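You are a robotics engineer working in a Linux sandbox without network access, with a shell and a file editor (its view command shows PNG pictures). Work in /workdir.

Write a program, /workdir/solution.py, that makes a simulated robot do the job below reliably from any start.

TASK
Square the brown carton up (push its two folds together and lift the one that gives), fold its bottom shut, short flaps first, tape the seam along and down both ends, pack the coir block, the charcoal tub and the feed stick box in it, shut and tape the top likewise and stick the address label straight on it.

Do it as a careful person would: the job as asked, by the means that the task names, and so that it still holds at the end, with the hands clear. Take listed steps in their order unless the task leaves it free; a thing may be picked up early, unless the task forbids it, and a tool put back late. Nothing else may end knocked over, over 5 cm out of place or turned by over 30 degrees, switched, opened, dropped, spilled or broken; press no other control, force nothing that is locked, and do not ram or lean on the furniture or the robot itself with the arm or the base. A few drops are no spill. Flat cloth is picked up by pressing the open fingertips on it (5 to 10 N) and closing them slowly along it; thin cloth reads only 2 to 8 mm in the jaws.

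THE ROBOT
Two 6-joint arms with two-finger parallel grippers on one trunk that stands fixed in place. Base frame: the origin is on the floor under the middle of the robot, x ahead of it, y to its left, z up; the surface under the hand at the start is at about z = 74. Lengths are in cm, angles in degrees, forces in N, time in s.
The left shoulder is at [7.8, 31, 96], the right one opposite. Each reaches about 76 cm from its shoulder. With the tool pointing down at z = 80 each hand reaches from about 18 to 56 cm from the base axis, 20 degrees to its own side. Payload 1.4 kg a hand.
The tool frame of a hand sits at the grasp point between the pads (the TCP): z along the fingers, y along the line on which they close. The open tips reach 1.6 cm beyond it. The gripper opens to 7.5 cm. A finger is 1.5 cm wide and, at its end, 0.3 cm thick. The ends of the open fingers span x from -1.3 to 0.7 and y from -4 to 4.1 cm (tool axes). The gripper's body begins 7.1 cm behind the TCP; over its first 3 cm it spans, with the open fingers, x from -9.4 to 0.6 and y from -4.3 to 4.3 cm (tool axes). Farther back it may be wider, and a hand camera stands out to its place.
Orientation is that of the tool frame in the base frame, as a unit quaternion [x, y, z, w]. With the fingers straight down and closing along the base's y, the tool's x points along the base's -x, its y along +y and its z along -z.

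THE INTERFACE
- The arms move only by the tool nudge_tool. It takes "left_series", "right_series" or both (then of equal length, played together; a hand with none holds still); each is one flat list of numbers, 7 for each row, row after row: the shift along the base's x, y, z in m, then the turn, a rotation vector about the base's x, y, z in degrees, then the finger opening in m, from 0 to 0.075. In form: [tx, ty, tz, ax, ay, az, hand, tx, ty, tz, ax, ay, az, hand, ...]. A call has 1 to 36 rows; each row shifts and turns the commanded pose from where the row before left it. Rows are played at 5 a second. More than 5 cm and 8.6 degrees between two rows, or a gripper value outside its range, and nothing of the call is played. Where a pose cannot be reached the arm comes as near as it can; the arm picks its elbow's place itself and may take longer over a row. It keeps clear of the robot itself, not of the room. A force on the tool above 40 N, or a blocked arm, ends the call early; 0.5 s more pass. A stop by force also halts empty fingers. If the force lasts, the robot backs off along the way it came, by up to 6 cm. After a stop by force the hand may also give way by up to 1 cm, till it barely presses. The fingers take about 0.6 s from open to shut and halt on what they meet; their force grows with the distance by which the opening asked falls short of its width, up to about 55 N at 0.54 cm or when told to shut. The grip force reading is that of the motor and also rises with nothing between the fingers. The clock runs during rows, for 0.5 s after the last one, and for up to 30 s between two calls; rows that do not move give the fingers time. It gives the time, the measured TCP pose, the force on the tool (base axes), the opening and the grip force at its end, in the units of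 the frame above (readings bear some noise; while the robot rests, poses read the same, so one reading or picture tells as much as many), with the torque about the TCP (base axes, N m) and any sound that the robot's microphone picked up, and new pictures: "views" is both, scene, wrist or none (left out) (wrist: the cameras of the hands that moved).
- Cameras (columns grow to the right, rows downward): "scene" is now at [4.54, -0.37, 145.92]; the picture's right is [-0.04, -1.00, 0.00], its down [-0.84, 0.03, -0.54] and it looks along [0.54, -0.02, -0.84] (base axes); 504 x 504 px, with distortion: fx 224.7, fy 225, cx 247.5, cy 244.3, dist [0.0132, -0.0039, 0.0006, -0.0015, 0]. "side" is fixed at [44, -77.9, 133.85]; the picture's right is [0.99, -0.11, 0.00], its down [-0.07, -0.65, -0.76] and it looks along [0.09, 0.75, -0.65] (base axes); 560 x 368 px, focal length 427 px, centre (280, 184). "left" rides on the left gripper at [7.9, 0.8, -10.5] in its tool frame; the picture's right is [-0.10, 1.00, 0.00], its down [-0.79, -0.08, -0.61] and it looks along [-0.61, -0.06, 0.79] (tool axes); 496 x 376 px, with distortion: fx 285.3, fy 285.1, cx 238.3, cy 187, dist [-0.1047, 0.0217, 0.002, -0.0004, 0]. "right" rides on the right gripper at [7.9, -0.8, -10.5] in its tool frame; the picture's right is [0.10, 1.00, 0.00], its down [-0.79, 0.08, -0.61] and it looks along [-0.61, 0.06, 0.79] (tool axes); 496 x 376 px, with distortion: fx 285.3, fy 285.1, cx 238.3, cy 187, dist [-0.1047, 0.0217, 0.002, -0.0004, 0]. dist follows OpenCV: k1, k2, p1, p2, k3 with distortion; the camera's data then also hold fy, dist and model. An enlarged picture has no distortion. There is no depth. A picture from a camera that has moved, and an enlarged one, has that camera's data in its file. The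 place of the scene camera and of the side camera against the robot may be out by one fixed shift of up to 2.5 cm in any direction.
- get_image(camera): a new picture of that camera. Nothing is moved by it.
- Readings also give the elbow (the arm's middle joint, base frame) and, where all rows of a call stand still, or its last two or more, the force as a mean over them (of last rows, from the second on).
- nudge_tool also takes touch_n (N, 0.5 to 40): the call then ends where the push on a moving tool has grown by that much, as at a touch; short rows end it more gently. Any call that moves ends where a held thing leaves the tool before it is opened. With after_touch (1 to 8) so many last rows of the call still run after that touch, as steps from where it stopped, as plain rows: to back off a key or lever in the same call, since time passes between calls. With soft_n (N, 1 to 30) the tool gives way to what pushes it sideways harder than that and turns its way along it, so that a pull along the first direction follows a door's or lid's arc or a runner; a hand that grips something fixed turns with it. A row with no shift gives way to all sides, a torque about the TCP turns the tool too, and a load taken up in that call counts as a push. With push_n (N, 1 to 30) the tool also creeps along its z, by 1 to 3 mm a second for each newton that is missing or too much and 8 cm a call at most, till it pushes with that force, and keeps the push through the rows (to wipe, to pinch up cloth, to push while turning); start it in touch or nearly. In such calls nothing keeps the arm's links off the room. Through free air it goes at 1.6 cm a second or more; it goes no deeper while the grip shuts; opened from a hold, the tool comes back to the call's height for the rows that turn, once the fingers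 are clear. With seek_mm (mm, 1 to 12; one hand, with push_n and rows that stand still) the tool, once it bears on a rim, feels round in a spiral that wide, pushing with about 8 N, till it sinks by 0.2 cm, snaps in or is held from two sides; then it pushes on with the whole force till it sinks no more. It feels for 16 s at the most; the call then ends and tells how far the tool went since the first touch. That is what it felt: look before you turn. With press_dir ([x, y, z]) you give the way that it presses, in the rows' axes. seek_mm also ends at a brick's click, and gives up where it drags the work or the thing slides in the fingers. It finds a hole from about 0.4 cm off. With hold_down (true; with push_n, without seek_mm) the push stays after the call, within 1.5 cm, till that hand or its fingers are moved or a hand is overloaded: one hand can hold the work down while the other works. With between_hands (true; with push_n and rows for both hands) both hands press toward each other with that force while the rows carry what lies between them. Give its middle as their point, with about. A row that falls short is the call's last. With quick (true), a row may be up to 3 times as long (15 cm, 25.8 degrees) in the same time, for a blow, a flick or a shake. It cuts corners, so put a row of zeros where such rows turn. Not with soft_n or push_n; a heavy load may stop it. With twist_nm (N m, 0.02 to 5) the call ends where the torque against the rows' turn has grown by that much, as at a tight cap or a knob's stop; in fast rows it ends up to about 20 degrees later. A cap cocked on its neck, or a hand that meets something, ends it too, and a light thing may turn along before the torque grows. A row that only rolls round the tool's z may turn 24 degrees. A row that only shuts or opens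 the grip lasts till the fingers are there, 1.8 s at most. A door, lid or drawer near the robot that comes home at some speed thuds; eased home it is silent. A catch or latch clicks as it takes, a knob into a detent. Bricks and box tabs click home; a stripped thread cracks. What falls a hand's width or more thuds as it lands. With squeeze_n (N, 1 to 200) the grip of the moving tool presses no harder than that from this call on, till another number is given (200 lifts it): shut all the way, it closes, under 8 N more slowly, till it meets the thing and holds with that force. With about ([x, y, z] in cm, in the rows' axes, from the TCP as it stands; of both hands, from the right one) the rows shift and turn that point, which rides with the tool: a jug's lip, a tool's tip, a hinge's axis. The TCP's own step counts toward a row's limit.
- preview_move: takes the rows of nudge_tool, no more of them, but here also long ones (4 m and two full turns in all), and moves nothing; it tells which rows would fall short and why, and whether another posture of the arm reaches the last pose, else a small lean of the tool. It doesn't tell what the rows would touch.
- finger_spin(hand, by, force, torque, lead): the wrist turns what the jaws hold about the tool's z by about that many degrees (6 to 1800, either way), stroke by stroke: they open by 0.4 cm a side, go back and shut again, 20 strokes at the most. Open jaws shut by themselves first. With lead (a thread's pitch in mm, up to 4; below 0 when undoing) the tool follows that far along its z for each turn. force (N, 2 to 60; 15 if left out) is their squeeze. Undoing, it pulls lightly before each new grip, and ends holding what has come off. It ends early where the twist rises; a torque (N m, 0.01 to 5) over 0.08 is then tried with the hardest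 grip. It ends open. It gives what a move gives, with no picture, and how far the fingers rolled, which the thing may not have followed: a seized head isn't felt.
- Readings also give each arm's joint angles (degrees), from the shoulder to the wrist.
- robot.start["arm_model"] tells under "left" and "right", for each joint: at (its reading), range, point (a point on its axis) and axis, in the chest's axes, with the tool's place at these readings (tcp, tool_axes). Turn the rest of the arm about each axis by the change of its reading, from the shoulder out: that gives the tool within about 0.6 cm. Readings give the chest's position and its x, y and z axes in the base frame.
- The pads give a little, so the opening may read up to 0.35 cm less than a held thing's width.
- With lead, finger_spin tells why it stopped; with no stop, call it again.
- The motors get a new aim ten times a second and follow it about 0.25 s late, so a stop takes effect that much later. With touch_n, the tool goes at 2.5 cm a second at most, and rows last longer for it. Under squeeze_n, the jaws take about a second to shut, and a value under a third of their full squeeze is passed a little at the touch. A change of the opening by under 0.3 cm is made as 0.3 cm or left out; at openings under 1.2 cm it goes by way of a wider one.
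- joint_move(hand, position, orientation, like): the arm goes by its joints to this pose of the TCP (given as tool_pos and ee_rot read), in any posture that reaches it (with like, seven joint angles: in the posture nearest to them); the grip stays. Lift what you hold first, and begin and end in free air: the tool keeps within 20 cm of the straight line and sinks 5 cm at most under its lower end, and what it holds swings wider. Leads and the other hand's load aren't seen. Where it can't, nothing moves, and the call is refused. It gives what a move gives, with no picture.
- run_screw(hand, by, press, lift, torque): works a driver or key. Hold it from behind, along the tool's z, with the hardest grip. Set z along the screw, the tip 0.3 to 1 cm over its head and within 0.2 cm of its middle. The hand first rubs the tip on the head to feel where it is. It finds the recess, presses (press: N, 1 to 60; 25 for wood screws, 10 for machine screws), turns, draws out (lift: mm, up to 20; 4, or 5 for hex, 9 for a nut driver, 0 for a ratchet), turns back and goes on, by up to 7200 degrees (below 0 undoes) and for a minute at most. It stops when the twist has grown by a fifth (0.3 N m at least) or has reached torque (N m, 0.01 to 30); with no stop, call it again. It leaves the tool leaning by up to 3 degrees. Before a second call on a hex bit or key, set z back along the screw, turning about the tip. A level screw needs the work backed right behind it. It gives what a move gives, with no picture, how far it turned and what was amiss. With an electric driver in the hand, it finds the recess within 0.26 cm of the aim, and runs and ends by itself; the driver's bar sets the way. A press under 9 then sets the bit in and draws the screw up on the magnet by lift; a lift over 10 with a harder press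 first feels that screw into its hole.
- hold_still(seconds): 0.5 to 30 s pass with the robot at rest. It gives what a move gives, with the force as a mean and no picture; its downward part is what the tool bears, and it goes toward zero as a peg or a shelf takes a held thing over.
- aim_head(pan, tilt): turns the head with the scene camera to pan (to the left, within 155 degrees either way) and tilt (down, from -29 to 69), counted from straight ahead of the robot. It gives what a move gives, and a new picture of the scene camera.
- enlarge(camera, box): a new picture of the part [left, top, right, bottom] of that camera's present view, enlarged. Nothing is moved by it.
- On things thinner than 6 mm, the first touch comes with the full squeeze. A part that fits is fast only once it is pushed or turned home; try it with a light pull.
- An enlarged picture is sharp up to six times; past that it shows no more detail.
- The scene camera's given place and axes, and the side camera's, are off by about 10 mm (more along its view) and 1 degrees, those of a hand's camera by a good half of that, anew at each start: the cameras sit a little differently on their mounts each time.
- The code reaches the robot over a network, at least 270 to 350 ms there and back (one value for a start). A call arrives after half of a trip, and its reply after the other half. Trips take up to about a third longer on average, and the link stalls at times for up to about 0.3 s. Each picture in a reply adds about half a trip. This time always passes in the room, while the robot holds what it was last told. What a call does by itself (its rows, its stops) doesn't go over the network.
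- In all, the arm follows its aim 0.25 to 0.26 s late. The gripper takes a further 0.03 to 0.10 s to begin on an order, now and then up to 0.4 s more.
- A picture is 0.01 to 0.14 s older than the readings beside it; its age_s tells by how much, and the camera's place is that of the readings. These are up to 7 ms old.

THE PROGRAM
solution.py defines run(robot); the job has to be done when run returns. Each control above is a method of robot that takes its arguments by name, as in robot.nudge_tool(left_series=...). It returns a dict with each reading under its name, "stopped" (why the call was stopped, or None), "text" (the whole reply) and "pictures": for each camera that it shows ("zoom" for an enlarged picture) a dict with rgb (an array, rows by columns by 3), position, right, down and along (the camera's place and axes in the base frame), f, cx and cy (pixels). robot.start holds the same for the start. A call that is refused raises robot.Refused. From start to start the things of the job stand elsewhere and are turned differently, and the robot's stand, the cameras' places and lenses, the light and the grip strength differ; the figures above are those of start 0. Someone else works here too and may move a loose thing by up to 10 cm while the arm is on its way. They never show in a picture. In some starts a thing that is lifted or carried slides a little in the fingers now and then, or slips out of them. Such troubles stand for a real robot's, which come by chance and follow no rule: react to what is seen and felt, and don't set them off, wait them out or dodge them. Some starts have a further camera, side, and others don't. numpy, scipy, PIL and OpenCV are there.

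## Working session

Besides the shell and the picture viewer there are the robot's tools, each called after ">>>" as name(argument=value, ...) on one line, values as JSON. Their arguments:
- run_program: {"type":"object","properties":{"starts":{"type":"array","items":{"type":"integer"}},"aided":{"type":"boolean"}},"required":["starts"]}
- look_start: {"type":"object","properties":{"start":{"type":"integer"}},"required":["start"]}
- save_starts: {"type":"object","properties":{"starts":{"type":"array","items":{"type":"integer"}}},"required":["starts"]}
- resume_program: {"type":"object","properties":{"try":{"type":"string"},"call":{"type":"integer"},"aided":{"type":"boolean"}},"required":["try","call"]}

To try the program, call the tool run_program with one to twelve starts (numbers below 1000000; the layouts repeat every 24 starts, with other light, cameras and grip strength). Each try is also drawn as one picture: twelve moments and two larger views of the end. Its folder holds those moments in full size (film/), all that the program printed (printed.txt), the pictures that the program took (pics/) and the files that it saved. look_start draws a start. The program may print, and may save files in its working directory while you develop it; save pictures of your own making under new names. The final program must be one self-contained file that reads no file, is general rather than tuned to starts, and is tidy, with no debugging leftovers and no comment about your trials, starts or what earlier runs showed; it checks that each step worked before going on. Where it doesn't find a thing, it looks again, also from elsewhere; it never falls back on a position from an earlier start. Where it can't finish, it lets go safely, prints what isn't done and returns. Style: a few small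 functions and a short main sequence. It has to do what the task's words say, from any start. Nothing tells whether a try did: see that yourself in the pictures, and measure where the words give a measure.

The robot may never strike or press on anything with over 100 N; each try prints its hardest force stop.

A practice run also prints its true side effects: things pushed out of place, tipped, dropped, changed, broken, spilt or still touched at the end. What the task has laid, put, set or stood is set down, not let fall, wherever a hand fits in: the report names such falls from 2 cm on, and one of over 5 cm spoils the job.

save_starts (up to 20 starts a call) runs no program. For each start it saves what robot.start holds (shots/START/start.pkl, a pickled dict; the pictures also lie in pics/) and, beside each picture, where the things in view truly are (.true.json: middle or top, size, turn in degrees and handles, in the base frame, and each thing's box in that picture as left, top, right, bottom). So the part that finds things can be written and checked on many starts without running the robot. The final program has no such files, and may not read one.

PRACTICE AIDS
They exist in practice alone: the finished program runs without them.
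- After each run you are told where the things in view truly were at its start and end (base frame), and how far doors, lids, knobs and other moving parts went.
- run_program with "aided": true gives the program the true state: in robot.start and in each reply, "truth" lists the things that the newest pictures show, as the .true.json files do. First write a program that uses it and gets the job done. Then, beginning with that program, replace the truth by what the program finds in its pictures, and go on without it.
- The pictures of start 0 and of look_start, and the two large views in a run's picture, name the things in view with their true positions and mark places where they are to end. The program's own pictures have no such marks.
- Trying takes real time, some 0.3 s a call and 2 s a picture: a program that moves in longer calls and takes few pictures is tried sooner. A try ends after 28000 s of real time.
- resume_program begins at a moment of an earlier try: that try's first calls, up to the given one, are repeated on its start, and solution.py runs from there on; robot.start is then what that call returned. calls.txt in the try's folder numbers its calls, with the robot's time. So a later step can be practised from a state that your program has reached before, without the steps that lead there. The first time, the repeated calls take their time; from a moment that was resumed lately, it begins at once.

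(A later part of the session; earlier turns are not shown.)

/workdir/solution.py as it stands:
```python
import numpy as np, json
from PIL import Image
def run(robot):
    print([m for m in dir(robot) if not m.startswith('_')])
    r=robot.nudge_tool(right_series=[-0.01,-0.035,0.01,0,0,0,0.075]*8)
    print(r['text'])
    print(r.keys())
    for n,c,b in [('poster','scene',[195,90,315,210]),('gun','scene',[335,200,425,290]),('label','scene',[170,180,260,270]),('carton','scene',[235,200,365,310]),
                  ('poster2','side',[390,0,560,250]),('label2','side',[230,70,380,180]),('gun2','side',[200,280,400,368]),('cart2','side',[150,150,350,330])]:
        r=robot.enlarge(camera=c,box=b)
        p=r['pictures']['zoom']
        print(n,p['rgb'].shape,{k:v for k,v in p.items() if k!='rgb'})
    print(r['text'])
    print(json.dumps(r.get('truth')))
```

View /workdir/runs/003_start0/film.png

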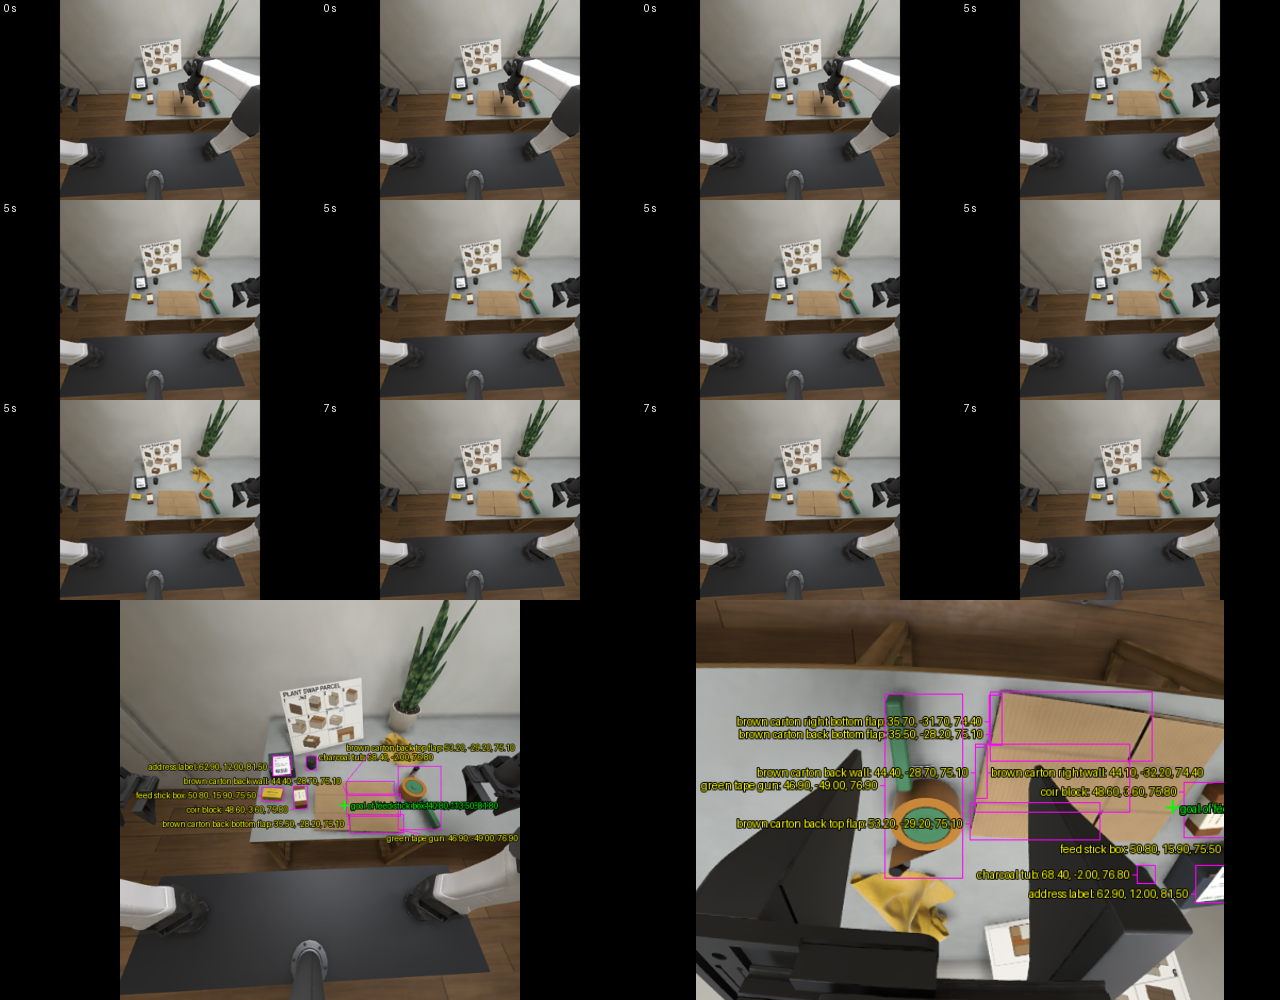

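```bash
cd /workdir; cat > tmp/mont.py <<'E'
import sys
from PIL import Image, ImageDraw
out=sys.argv[1]; cols=int(sys.argv[2]); sc=float(sys.argv[3]); fs=sys.argv[4:]
ims=[Image.open(f).convert('RGB') for f in fs]
ims=[i.resize((int(i.width*sc),int(i.height*sc)),Image.LANCZOS) for i in ims]
w=max(i.width for i in ims);h=max(i.height for i in ims)
W=Image.new('RGB',(w*cols,h*((len(ims)+cols-1)//cols)))
for k,i in enumerate(ims):
    ImageDraw.Draw(i).text((3,3),fs[k].split('/')[-1],fill=(255,0,0))
    W.paste(i,((k%cols)*w,(k//cols)*h))
W.save(out)
E
cd runs/003_start0/pics; python3 /workdir/tmp/mont.py /workdir/tmp/a.png 2 1.6 002_zoom.png 003_zoom.png 004_zoom.png 005_zoom.png;  python3 /workdir/tmp/mont.py /workdir/tmp/b.png 2 1.4 006_zoom.png 007_zoom.png 009_zoom.png 010_zoom.png
```

```text
(no output)
```

View /workdir/tmp/a.png

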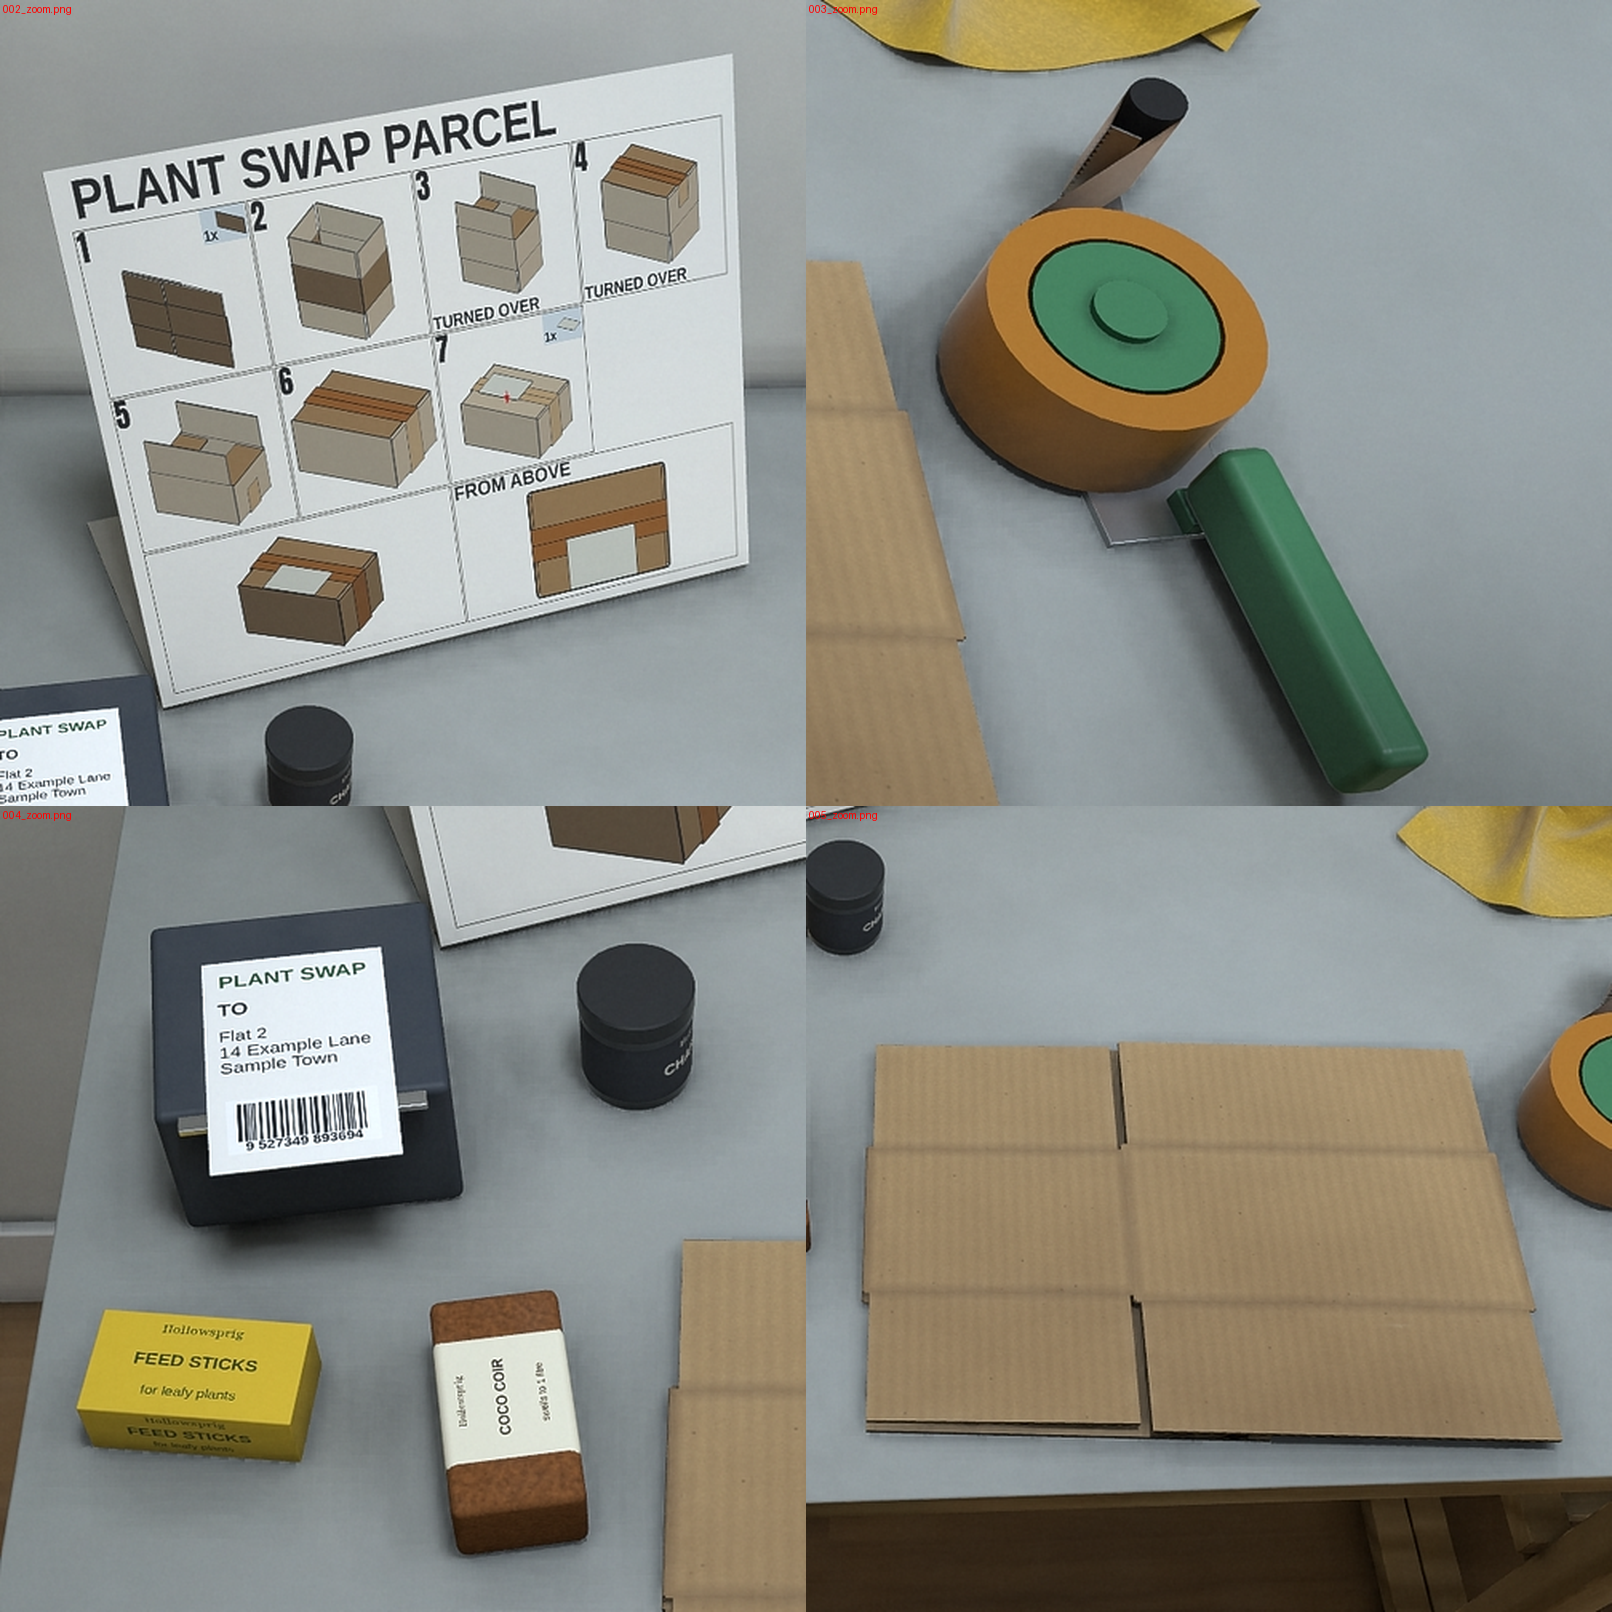

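View /workdir/tmp/b.png

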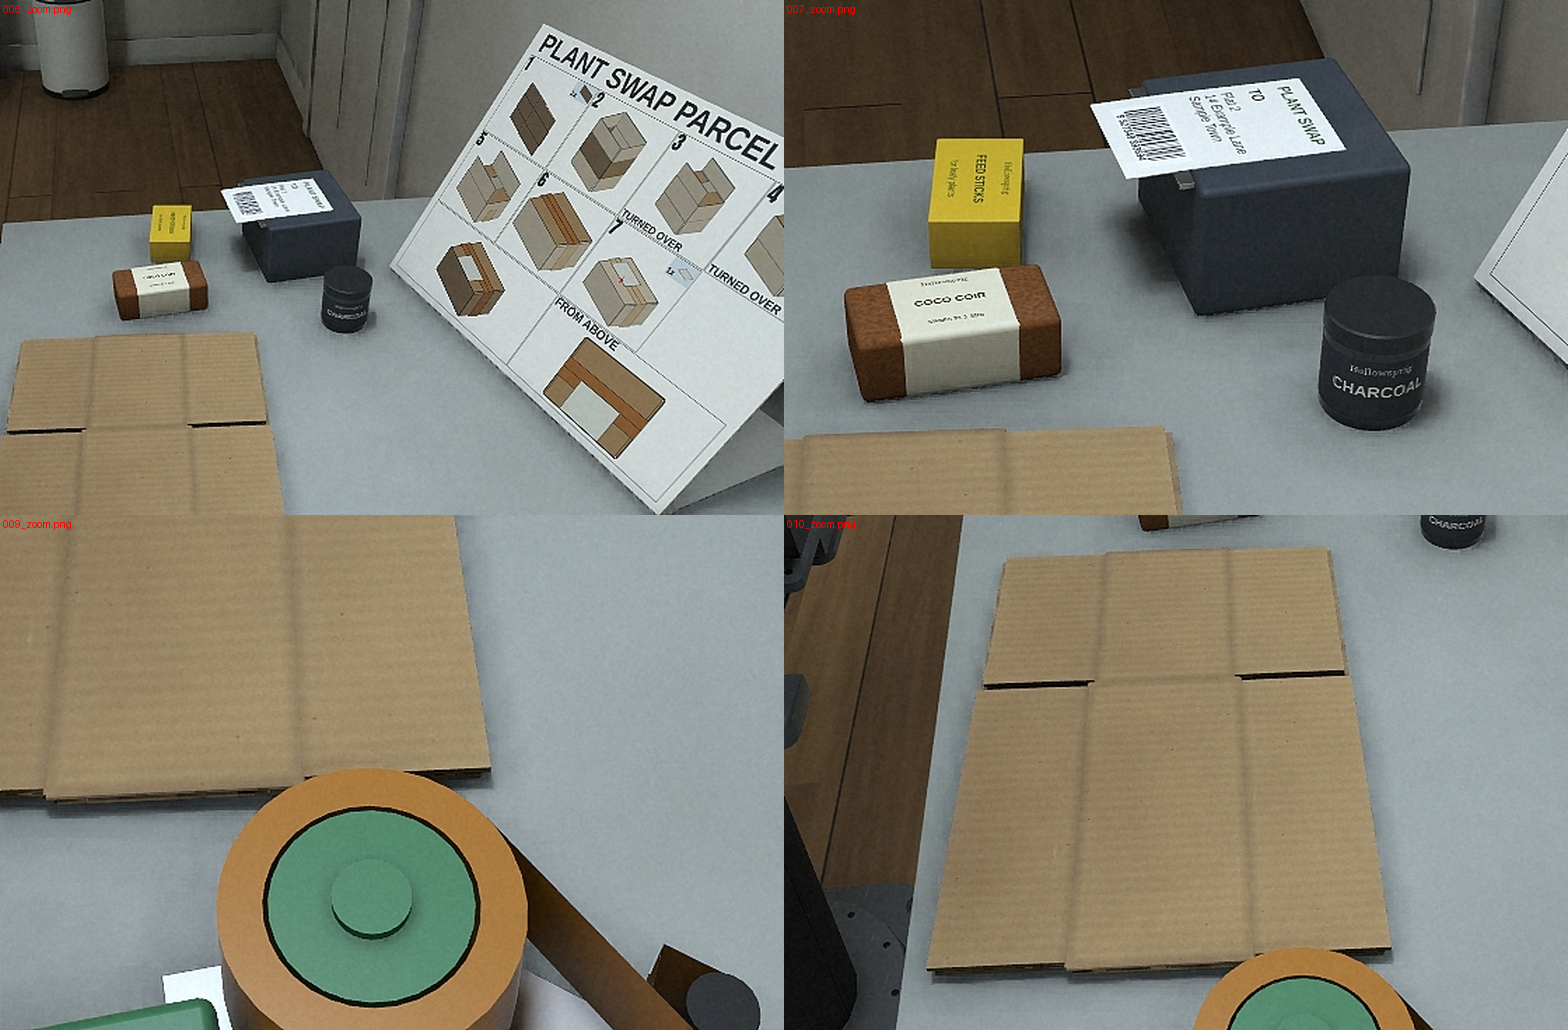

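```bash
cd /workdir; python3 -c "
import numpy,scipy,cv2,PIL;print(numpy.__version__,scipy.__version__,cv2.__version__,PIL.__version__)
try:
    import matplotlib;print('mpl')
except Exception as e: print(e)
"
cat > tmp/geo.py <<'E'
import pickle,numpy as np
from scipy.spatial.transform import Rotation as R
for s in [0,1,5,9]:
  d=pickle.load(open(f'shots/{s}/start.pkl','rb'))
  for h in ['left','right']:
    m=d['arm_model'][h]; P=np.array(m['point']);A=np.array(m['axis']);T=np.array(m['tool_axes']);t=np.array(m['tcp'])
    q=m['at']
    r=np.cross(A[1],[0,0,1]); 
    def rz(p): return np.array([(p-P[0])@r,p[2]])
    a=rz(P[1]);b=rz(P[3]);c=rz(P[4])
    ang=lambda v:np.degrees(np.arctan2(v[0],v[1]))
    # wrist centre
    k=np.linalg.lstsq(np.c_[A[5],-A[6]],P[6]-P[5],rcond=None)[0]; W=P[5]+k[0]*A[5]
    w=rz(W)
    print(h,P[0],a.round(2),'L1 %.2f %.2f'%(np.linalg.norm(b-a),ang(b-a)-q[1]),'L2 %.2f %.2f'%(np.linalg.norm(c-b),ang(c-b)-q[1]-q[3]),'L3 %.2f %.2f'%(np.linalg.norm(w-c),ang(w-c)%360-q[1]-q[3]-q[4]),'off',((W-P[0])@A[1]).round(2),'tcp',(T@(t-W)).round(2),(T.T@(t-W)).round(2),A[0],A[5].round(2),A[6].round(2))
E
python3 tmp/geo.py
```

```text
2.3.5 1.16.1 4.12.0 12.3.0
No module named 'matplotlib'
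left [ 6.   30.   -4.09] [2. 0.] L1 26.40 0.01 L2 25.22 -13.76 L3 7.40 -0.05 off 0.0 tcp [ 4.4  -0.   16.62] [ 4.3  -0.   16.65] [ 0.  0. -1.] [0.88 0.48 0.01] [-0.   -0.01  1.  ]
right [  6.   -30.    -4.09] [2. 0.] L1 26.40 -0.01 L2 25.23 -13.76 L3 7.40 0.02 off 0.0 tcp [ 4.4  -0.   16.63] [ 4.35 -0.   16.65] [0. 0. 1.] [-0.97 -0.26 -0.  ] [ 0.    0.01 -1.  ]
left [ 6.   30.   -4.09] [2. 0.] L1 26.40 -0.01 L2 25.22 -13.76 L3 7.39 -0.01 off -0.01 tcp [4.390e+00 1.000e-02 1.664e+01] [4.560e+00 1.000e-02 1.659e+01] [ 0.  0. -1.] [ 0.86 -0.5  -0.  ] [0. 0. 1.]
right [  6.   -30.    -4.09] [2. 0.] L1 26.40 0.01 L2 25.22 -13.75 L3 7.40 -0.06 off 0.0 tcp [ 4.4   0.   16.63] [ 4.37  0.   16.64] [0. 0. 1.] [-0.99 -0.17 -0.  ] [ 0.  0. -1.]
left [ 6.   30.   -4.09] [2. 0.] L1 26.40 -0.00 L2 25.22 -13.77 L3 7.40 -0.05 off -0.0 tcp [ 4.4   0.   16.64] [ 4.37  0.   16.64] [ 0.  0. -1.] [ 0.94 -0.33  0.  ] [-0.  0.  1.]
right [  6.   -30.    -4.09] [2. 0.] L1 26.40 0.00 L2 25.22 -13.75 L3 7.40 0.05 off -0.0 tcp [ 4.4   0.   16.63] [ 4.47  0.   16.61] [0. 0. 1.] [-0.77 -0.64 -0.  ] [-0.    0.01 -1.  ]
left [ 6.   30.   -4.09] [2. 0.] L1 26.40 -0.00 L2 25.22 -13.74 L3 7.40 -0.00 off 0.0 tcp [ 4.4  -0.   16.63] [ 4.36 -0.   16.64] [ 0.  0. -1.] [0.92 0.4  0.  ] [-0.   -0.01  1.  ]
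right [  6.   -30.    -4.09] [2. 0.] L1 26.40 0.00 L2 25.22 -13.77 L3 7.40 0.04 off 0.0 tcp [ 4.39  0.   16.63] [ 4.33  0.   16.65] [0. 0. 1.] [-0.98 -0.2  -0.  ] [ 0.  0. -1.]
```

```bash
mkdir -p /workdir/src; cd /workdir; cat > src/kin.py <<'E'
import time
import numpy as np
import cv2
from scipy.spatial.transform import Rotation
from scipy.optimize import least_squares

X, Y, Z = np.eye(3)
SIDE = {"left": 1.0, "right": -1.0}


def vec(*values):
    return np.array(values, float)


def unit(v):
    return np.asarray(v, float) / np.linalg.norm(v)


def rot(axis, degrees):
    return Rotation.from_rotvec(unit(axis) * np.radians(degrees)).as_matrix()


def rotvec(matrix):
    return Rotation.from_matrix(matrix).as_rotvec(degrees=True)


def from_rotvec(v):
    return Rotation.from_rotvec(v, degrees=True).as_matrix()


def heading(degrees):
    return vec(np.cos(np.radians(degrees)), np.sin(np.radians(degrees)), 0)


def bearing(v):
    return float(np.degrees(np.arctan2(v[1], v[0])))


def wrap(degrees, period=360.0):
    return (degrees + period / 2) % period - period / 2


def tool_axes(along, camera_side):
    """Tool frame with its fingers along one direction and its camera towards another."""
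    z = unit(along)
    x = unit(camera_side - z * np.dot(camera_side, z))
    return np.column_stack([x, np.cross(z, x), z])


JOINT_LOW = vec(-148, -88, 2, -88, -88, -118)
JOINT_HIGH = vec(148, 118, 175, 88, 88, 118)
WRIST_TO_TCP = vec(4.4, 0, 16.63)
UPPER, FORE, FORE_BEND, WRIST = 26.4, 25.22, 13.76, 7.4


def arm_base(hand):
    return vec(6, 30 * SIDE[hand], 96)


def arm_points(hand, q):
    """Shoulder, elbow, wrist joint, wrist centre, TCP and tool axes for joint angles."""
    out = heading(q[0])
    link = lambda angle: out * np.sin(np.radians(angle)) + Z * np.cos(np.radians(angle))
    shoulder = arm_base(hand) + 2 * out
    elbow = shoulder + UPPER * link(q[1])
    joint = elbow + FORE * link(q[1] + q[2] - FORE_BEND)
    last = link(q[1] + q[2] + q[3])
    centre = joint + WRIST * last
    side = np.cross(Z, out)
    axes = np.column_stack([np.cross(side, last), side, last]) @ rot(X, q[4]) @ rot(Z, q[5])
    return shoulder, elbow, joint, centre, centre + axes @ WRIST_TO_TCP, axes


def joints_for(hand, pos, axes):
    """Elbow-up joint angles for a tool pose, and how many degrees they keep from their limits."""
    centre = pos - axes @ WRIST_TO_TCP - arm_base(hand)
    out = heading(bearing(centre))
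    side = np.cross(Z, out)
    z = axes[:, 2]
    swing = -np.degrees(np.arcsin(np.clip(z @ side, -1, 1)))
    last = unit(z - side * (z @ side))
    pitch = np.degrees(np.arctan2(last @ out, last[2])) % 360
    if pitch > 315:
        pitch -= 360
    unrolled = np.column_stack([np.cross(side, last), side, last]) @ rot(X, swing)
    roll = bearing(unrolled.T @ axes[:, 0])
    joint = centre - WRIST * last - 2 * out
    reach = np.linalg.norm(joint)
    cosine = (reach ** 2 - UPPER ** 2 - FORE ** 2) / (2 * UPPER * FORE)
    bend = np.arccos(np.clip(cosine, -1, 1))
    lift = np.degrees(np.arctan2(joint @ out, joint[2])
                      - np.arctan2(FORE * np.sin(bend), UPPER + FORE * np.cos(bend)))
    elbow = np.degrees(bend) + FORE_BEND
    q = vec(bearing(centre), lift, elbow, pitch - lift - elbow, swing, roll)
    margin = min((q - JOINT_LOW).min(), (JOINT_HIGH - q).min(), 4 * (UPPER + FORE - 0.5 - reach))
    return q, margin
E
cat > tmp/t.py <<'E'
import sys; sys.path.insert(0,'src')
from kin import *
import pickle
np.set_printoptions(precision=2,suppress=True)
for s in [0,1,5]:
  d=pickle.load(open(f'shots/{s}/start.pkl','rb'))
  for h in ['left','right']:
    Rm=Rotation.from_quat(d[h+'_ee_rot']).as_matrix(); p=np.array(d[h+'_tool_pos'])
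    q,m=joints_for(h,p,Rm); print(h,q,m,d[h+'_joint angles'],arm_points(h,q)[4]-p, rotvec(arm_points(h,q)[5]@Rm.T))
E
python3 tmp/t.py
```

```text
left [28.9   4.67 94.05 80.86 -0.29 28.67] 7.144205961519788 [-28.9, 4.7, 0.0, 94.0, 81.0, 90.3, -28.7] [0. 0. 0.] [-0.  0. -0.]
right [15.04 11.95 95.99 71.86 -0.3  14.92] 16.142353718245516 [15.0, 12.0, 0.0, 95.9, 71.9, 89.7, 14.9] [0. 0. 0.] [-0.  0. -0.]
left [-30.2   14.46  92.71  73.13   0.17 -29.86] 14.873987025053623 [30.2, 14.4, 0.0, 92.8, 73.1, 89.8, 29.8] [ 0. -0. -0.] [-0. -0.  0.]
right [ 9.54 17.63 88.74 73.59 -0.23  9.31] 14.40985677798011 [9.6, 17.6, 0.0, 88.8, 73.5, 89.8, 9.4] [0. 0. 0.] [-0.  0.  0.]
left [-19.13  17.76  88.62  73.4    0.29 -19.13] 14.602382690074649 [19.2, 17.8, 0.0, 88.4, 73.6, 89.8, 19.1] [-0.  0.  0.] [0. 0. 0.]
right [39.71  8.29 87.5  84.08 -0.34 39.48] 3.921217361818094 [39.7, 8.3, 0.0, 87.6, 84.1, 89.7, 39.5] [ 0. -0.  0.] [-0.  0. -0.]
```

```bash
cd /workdir; cat > src/dev0.py <<'E'

from PIL import Image
import json
np.set_printoptions(precision=2, suppress=True, linewidth=160)
class D:
    def __init__(s, robot):
        s.robot=robot; s.r=robot.start; s.cmd={}; s.grip={}
        for h in SIDE:
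            s.sync(h); s.grip[h]=s.r[h+'_gripper_width']
    def pose(s,h):
        return np.array(s.r[h+'_tool_pos']), Rotation.from_quat(s.r[h+'_ee_rot']).as_matrix()
    def sync(s,h): s.cmd[h]=s.pose(h)
    def rows(s,h,way,n):
        out=[]; p,R=s.cmd[h]
        for (p1,R1,g),k in zip(way,n):
            dp=(p1-p)/k/100; dr=rotvec(R1@R.T)/k
            out+=[list(dp)+list(dr)+[g/100]]*k
            p,R=p1,R1
        return out
    def go(s,step=3.0,turn=7.0,hold=0,tag='',**kw):
        ways={}
        for h in SIDE:
            if h in kw:
                w=kw.pop(h)
                if isinstance(w,tuple): w=[w]
                ww=[];p,R=s.cmd[h];g=s.grip[h]
                for t in w:
                    t=tuple(t)+(None,)*(3-len(t))
                    p=p if t[0] is None else np.array(t[0],float); R=R if t[1] is None else t[1]; g=g if t[2] is None else t[2]
                    ww.append((p,R,g))
                    q,m=joints_for(h,p,R)
                    if m<0: print('  !! limit',h,p,q,round(m,1))
                ways[h]=ww
        n=None
        for h,w in ways.items():
            p,R=s.cmd[h];k=[]
            for p1,R1,g in w:
                k.append(int(max(1,np.ceil(np.linalg.norm(p1-p)/step-1e-6),np.ceil(np.linalg.norm(rotvec(R1@R.T))/turn-1e-6)))); p,R=p1,R1
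            n=k if n is None else list(np.maximum(n,k))
        rows={h:s.rows(h,w,n)+[[0]*6+[w[-1][2]/100]]*hold for h,w in ways.items()}
        N=sum(n)+hold
        for a in range(0,N,36):
            s.r=s.robot.nudge_tool(**{h+'_series':[float(x) for row in rows[h][a:a+36] for x in row] for h in rows},**kw)
            if s.r['stopped']: break
        for h,w in ways.items():
            s.cmd[h]=w[-1][:2]; s.grip[h]=w[-1][2]
            p,R=s.pose(h)
            print(tag,h[0],'t%.0f'%s.r['t'],'pos',p,'err',p-s.cmd[h][0],rotvec(R@s.cmd[h][1].T).round(1),'F',s.r[h+'_wrist_force'],'w',s.r[h+'_gripper_width'],s.r['stopped'] or '')
            if s.r['stopped']: s.sync(h)
        extra=[l for l in s.r['text'].split('\n') if not l.startswith(('t:','left_','right_','chest','head')) and 'joints allow' not in l]
        if extra: print('    ',' | '.join(extra)[:400])
        return s.r
    def zoom(s,cam,centre,half,name=None):
        c=s.robot.start['pictures'][cam] if cam in s.robot.start['pictures'] and cam in('scene','side') else s.cams[cam]
        d=np.array(centre)-c['position']; u=c['cx']+c['f']*(d@c['right'])/(d@c['along']); v=c['cy']+c['f']*(d@c['down'])/(d@c['along'])
        k=half*c['f']/(d@c['along']); H,W=c['rgb'].shape[:2]
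        kx=k*W/H
        r=s.robot.enlarge(camera=cam,box=[float(max(0,u-kx)),float(max(0,v-k)),float(min(W,u+kx)),float(min(H,v+k))])
        s.truth=r.get('truth')
        return r['pictures']['zoom']
DOWN=tool_axes(-Z,-X)
E
cat > tmp/e.py <<'E'
def run(robot):
    d=D(robot)
    d.go(right=([33,-45,96],DOWN))
    d.go(right=(None,None),hold=3)
    d.go(right=(None,None),hold=3)
    for i in range(4): d.go(right=(d.cmd['right'][0]+[0.2,0,0],None))
    for i in range(4): d.go(right=(d.cmd['right'][0]+[-0.2,0,0],None))
    for i in range(3): d.go(right=(d.cmd['right'][0]+[0,0,0.2],None))
    for i in range(3): d.go(right=(d.cmd['right'][0]+[0,0,-0.2],None))
    d.go(right=([45,-30,85],DOWN))
    d.zoom('side',[45,-30,93],18)
    d.go(right=([45,-30,85],rot(Z,90)@DOWN))
    d.zoom('side',[45,-30,93],18)
    d.go(right=([45,-30,85],rot(Z,-90)@DOWN,0))
    d.zoom('side',[45,-30,93],18)
    d.zoom('scene',[45,-30,93],18)
    # camera straight above the gun head
    R=rot(Y,37)@DOWN
    d.go(right=([45,-40,95],DOWN,7.5))
    d.go(right=([50,-48,90],rot(Y,10)@DOWN,7.5),views='wrist')
    d.go(right=([58,-48,86],rot(Y,0)@DOWN,7.5),views='wrist')
    d.go(right=([38,-51,90],rot(Z,15)@DOWN,7.5),views='wrist')
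    d.go(right=([30,-25,95],DOWN,7.5))
    d.zoom('scene',[58,-49,77],7)
    d.zoom('side',[58,-49,77],7)
E
cat src/kin.py src/dev0.py tmp/e.py > solution.py
```

```text
(no output)
```

>>> run_program(starts=[0])

```text
start 0: the program ran to its end; ended at 47 s after 31 calls; force stops 0; side effects: none; picture: runs/004_start0/film.png
truly, at the start (base frame, cm): coir block middle [48.6, 3.6, 75.8], turned 7.0 degrees; brown carton inside top [40.8, -13.5, 81.8], turned -93.0 degrees; charcoal tub middle [68.4, -2.0, 76.8], turned -6.0 degrees; feed stick box middle [50.8, 15.9, 75.5], turned -97.0 degrees; address label middle [62.9, 12.0, 81.5], turned -83.0 degrees; brown carton back bottom flap middle [35.5, -28.2, 75.1], turned to 0.0 degrees (shut 90.0, open 0.0); brown carton front bottom flap middle [36.3, -13.2, 74.2], turned to 0.0 degrees (shut 90.0, open 0.0); brown carton right bottom flap middle [35.7, -31.7, 74.4], turned to -0.0 degrees (shut 90.0, open 0.0); brown carton left bottom flap middle [36.9, -9.7, 74.8], turned to 0.0 degrees (shut 90.0, open 0.0); brown carton back wall middle [44.4, -28.7, 75.1], turned to 178.0 degrees (shut 90.0, open 0.0); brown carton right wall middle [44.1, -32.2, 74.4], turned to 2.0 degrees (shut 90.0, open 0.0); brown carton left wall middle [45.4, -10.2, 74.8], turned to 2.0 degrees (shut 90.0, open 0.0); brown carton back top flap middle [53.2, -29.2, 75.1], turned to 0.0 degrees (shut 90.0, open 0.0); brown carton front top flap middle [54.1, -14.2, 74.2], turned to 0.0 degrees (shut 90.0, open 0.0); brown carton left top flap middle [53.9, -10.7, 74.8], turned to 0.0 degrees (shut 90.0, open 0.0); green tape gun middle [46.9, -49.0, 76.9], turned 5.0 degrees
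truly, at the end (base frame, cm): coir block middle [48.6, 3.6, 75.8], turned 7.0 degrees; brown carton inside top [40.8, -13.5, 81.8], turned -93.0 degrees; charcoal tub middle [68.4, -2.0, 76.8], turned -6.0 degrees; feed stick box middle [50.8, 15.9, 75.5], turned -97.0 degrees; address label middle [62.9, 12.0, 81.5], turned -83.0 degrees; brown carton front bottom flap middle [36.3, -13.2, 74.2], turned to 0.0 degrees (shut 90.0, open 0.0); brown carton back bottom flap middle [35.5, -28.2, 75.1], turned to 0.0 degrees (shut 90.0, open 0.0); brown carton left bottom flap middle [36.9, -9.7, 74.8], turned to 0.0 degrees (shut 90.0, open 0.0); brown carton right bottom flap middle [35.7, -31.7, 74.4], turned to -0.0 degrees (shut 90.0, open 0.0); brown carton back wall middle [44.4, -28.7, 75.1], turned to 178.0 degrees (shut 90.0, open 0.0); brown carton left wall middle [45.4, -10.2, 74.8], turned to 2.0 degrees (shut 90.0, open 0.0); brown carton right wall middle [44.1, -32.2, 74.4], turned to 2.0 degrees (shut 90.0, open 0.0); brown carton front top flap middle [54.1, -14.2, 74.2], turned to 0.0 degrees (shut 90.0, open 0.0); brown carton left top flap middle [53.9, -10.7, 74.8], turned to 0.0 degrees (shut 90.0, open 0.0); brown carton back top flap middle [53.2, -29.2, 75.1], turned to 0.0 degrees (shut 90.0, open 0.0); brown carton right top flap middle [52.6, -32.7, 74.4], turned to -0.0 degrees (shut 90.0, open 0.0)
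truly, parts that move: brown carton back bottom flap turns from 90 (shut) to 0 (open) degrees: 0 at the start, 0 to 0 on the way, 0 at the end; brown carton front bottom flap turns from 90 (shut) to 0 (open) degrees: 0 at the start, 0 to 0 on the way, 0 at the end; brown carton right bottom flap turns from 90 (shut) to 0 (open) degrees: -0 at the start, -0 to -0 on the way, -0 at the end; brown carton left bottom flap turns from 90 (shut) to 0 (open) degrees: 0 at the start, 0 to 0 on the way, 0 at the end; brown carton back wall turns from 90 (shut) to 0 (open) degrees: 178 at the start, 178 to 178 on the way, 178 at the end; brown carton right wall turns from 90 (shut) to 0 (open) degrees: 2 at the start, 2 to 2 on the way, 2 at the end; brown carton left wall turns from 90 (shut) to 0 (open) degrees: 2 at the start, 2 to 2 on the way, 2 at the end; brown carton back top flap turns from 90 (shut) to 0 (open) degrees: 0 at the start, 0 to 0 on the way, 0 at the end
2 0.09 0.18] [-0.5 -0.1  0. ] F [-2.6, 1.2, -1.6] w 7.5 
 r t8 pos [ 33.35 -44.95  96.15] err [-0.05  0.05  0.15] [-0.3  0.   0.1] F [-4.9, 1.8, -1.6] w 7.5 
 r t9 pos [ 33.56 -44.99  96.16] err [-0.04  0.01  0.16] [-0.3 -0.1  0.1] F [-5.0, 2.7, -1.8] w 7.5 
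 r t10 pos [ 33.71 -45.05  96.1 ] err [-0.09 -0.05  0.1 ] [-0.3 -0.1  0.1] F [-2.7, 0.7, -1.1] w 7.5 
 r t11 pos [ 33.63 -45.03  96.08] err [ 0.03 -0.03  0.08] [-0.3  0.   0.1] F [1.4, -1.3, 0.3] w 7.5 
 r t12 pos [ 33.44 -45.04  96.07] err [ 0.04 -0.04  0.07] [-0.3  0.1  0. ] F [3.5, -0.1, 1.1] w 7.5 
 r t13 pos [ 33.16 -44.96  96.06] err [-0.04  0.04  0.06] [-0.2  0.2  0. ] F [2.1, -0.6, 0.9] w 7.5 
 r t14 pos [ 33.04 -44.96  96.13] err [0.04 0.04 0.13] [-0.2  0.2  0. ] F [1.7, -0.9, 0.6] w 7.5 
 r t15 pos [ 32.99 -44.97  96.18] err [-0.01  0.03 -0.02] [-0.3  0.1  0. ] F [1.2, 0.7, -1.6] w 7.5 
 r t16 pos [ 33.01 -44.98  96.37] err [ 0.01  0.02 -0.03] [-0.3  0.1 -0.1] F [0.8, 1.0, -0.1] w 7.5 
 r t17 pos [ 33.05 -45.    96.57] err [ 0.05  0.   -0.03] [-0.3  0.  -0.1] F [-0.8, 0.4, -1.8] w 7.5 
 r t18 pos [ 33.05 -45.01  96.48] err [ 0.05 -0.01  0.08] [-0.3  0.  -0.1] F [0.4, 0.2, 0.9] w 7.5 
 r t19 pos [ 33.02 -45.01  96.31] err [ 0.02 -0.01  0.11] [-0.3  0.1 -0.1] F [1.4, 0.8, 0.9] w 7.5 
 r t20 pos [ 33.09 -45.01  96.09] err [ 0.09 -0.01  0.09] [-0.3  0.   0. ] F [0.2, 0.9, 1.6] w 7.5 
 r t23 pos [ 44.85 -29.72  85.05] err [-0.15  0.28  0.05] [0.1 0.  0.2] F [-2.7, -0.1, -0.1] w 7.5 
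 r t27 pos [ 45.   -29.96  85.06] err [0.   0.04 0.06] [-0.1  0.4 -0.1] F [3.7, 0.3, -0.7] w 7.5 
 r t33 pos [ 44.83 -29.84  84.82] err [-0.17  0.16 -0.18] [-0.1  0.1  0.4] F [4.0, -0.1, 0.0] w 0.0 
 r t38 pos [ 45.04 -39.95  94.89] err [ 0.04  0.05 -0.11] [ 0.1 -0.3  0.1] F [-0.5, 0.4, -0.2] w 7.5 
  !! limit right [ 50. -48.  90.] [-19.36  72.46  13.76 103.23   3.3  -19.09] -20.0
 r t39 pos [ 46.03 -41.68  93.83] err [-3.97  6.32  3.83] [ 0.2 -8.6 -0.1] F [-6.2, 1.1, -2.0] w 7.5 
     right hand out of reach, approached as far as the arm can: row 1 (row 1: joint 4 at its end (1 is at the shoulder); short by 0.5 cm and 1.0 degrees)
  !! limit right [ 58. -48.  86.] [-17.7   76.22  13.76  90.02  -0.   -17.7 ] -31.1
 r t40 pos [ 54.97 -42.16  89.66] err [-3.03  5.84  3.66] [ -0.8 -10.4   0.2] F [-0.4, -0.2, 0.0] w 7.5 
 r t43 pos [ 33.95 -44.66  93.73] err [-4.05  6.34  3.73] [ 1.8 -7.6 -0. ] F [2.7, -1.4, 1.6] w 7.5 
 r t46 pos [ 25.75 -18.47  98.71] err [-4.25  6.53  3.71] [ 0.2 -8.1  0.3] F [-2.0, -0.8, -2.1] w 7.5
```

```bash
cd /workdir/runs/004_start0/pics; ls *.png; python3 /workdir/tmp/mont.py /workdir/tmp/a.png 3 1.2 $(ls *.png | grep -v ^000)
```

```text
000_left.png
000_right.png
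000_scene.png
000_side.png
023_zoom.png
025_zoom.png
028_zoom.png
029_zoom.png
031_right.png
033_right.png
034_right.png
037_zoom.png
038_zoom.png
```

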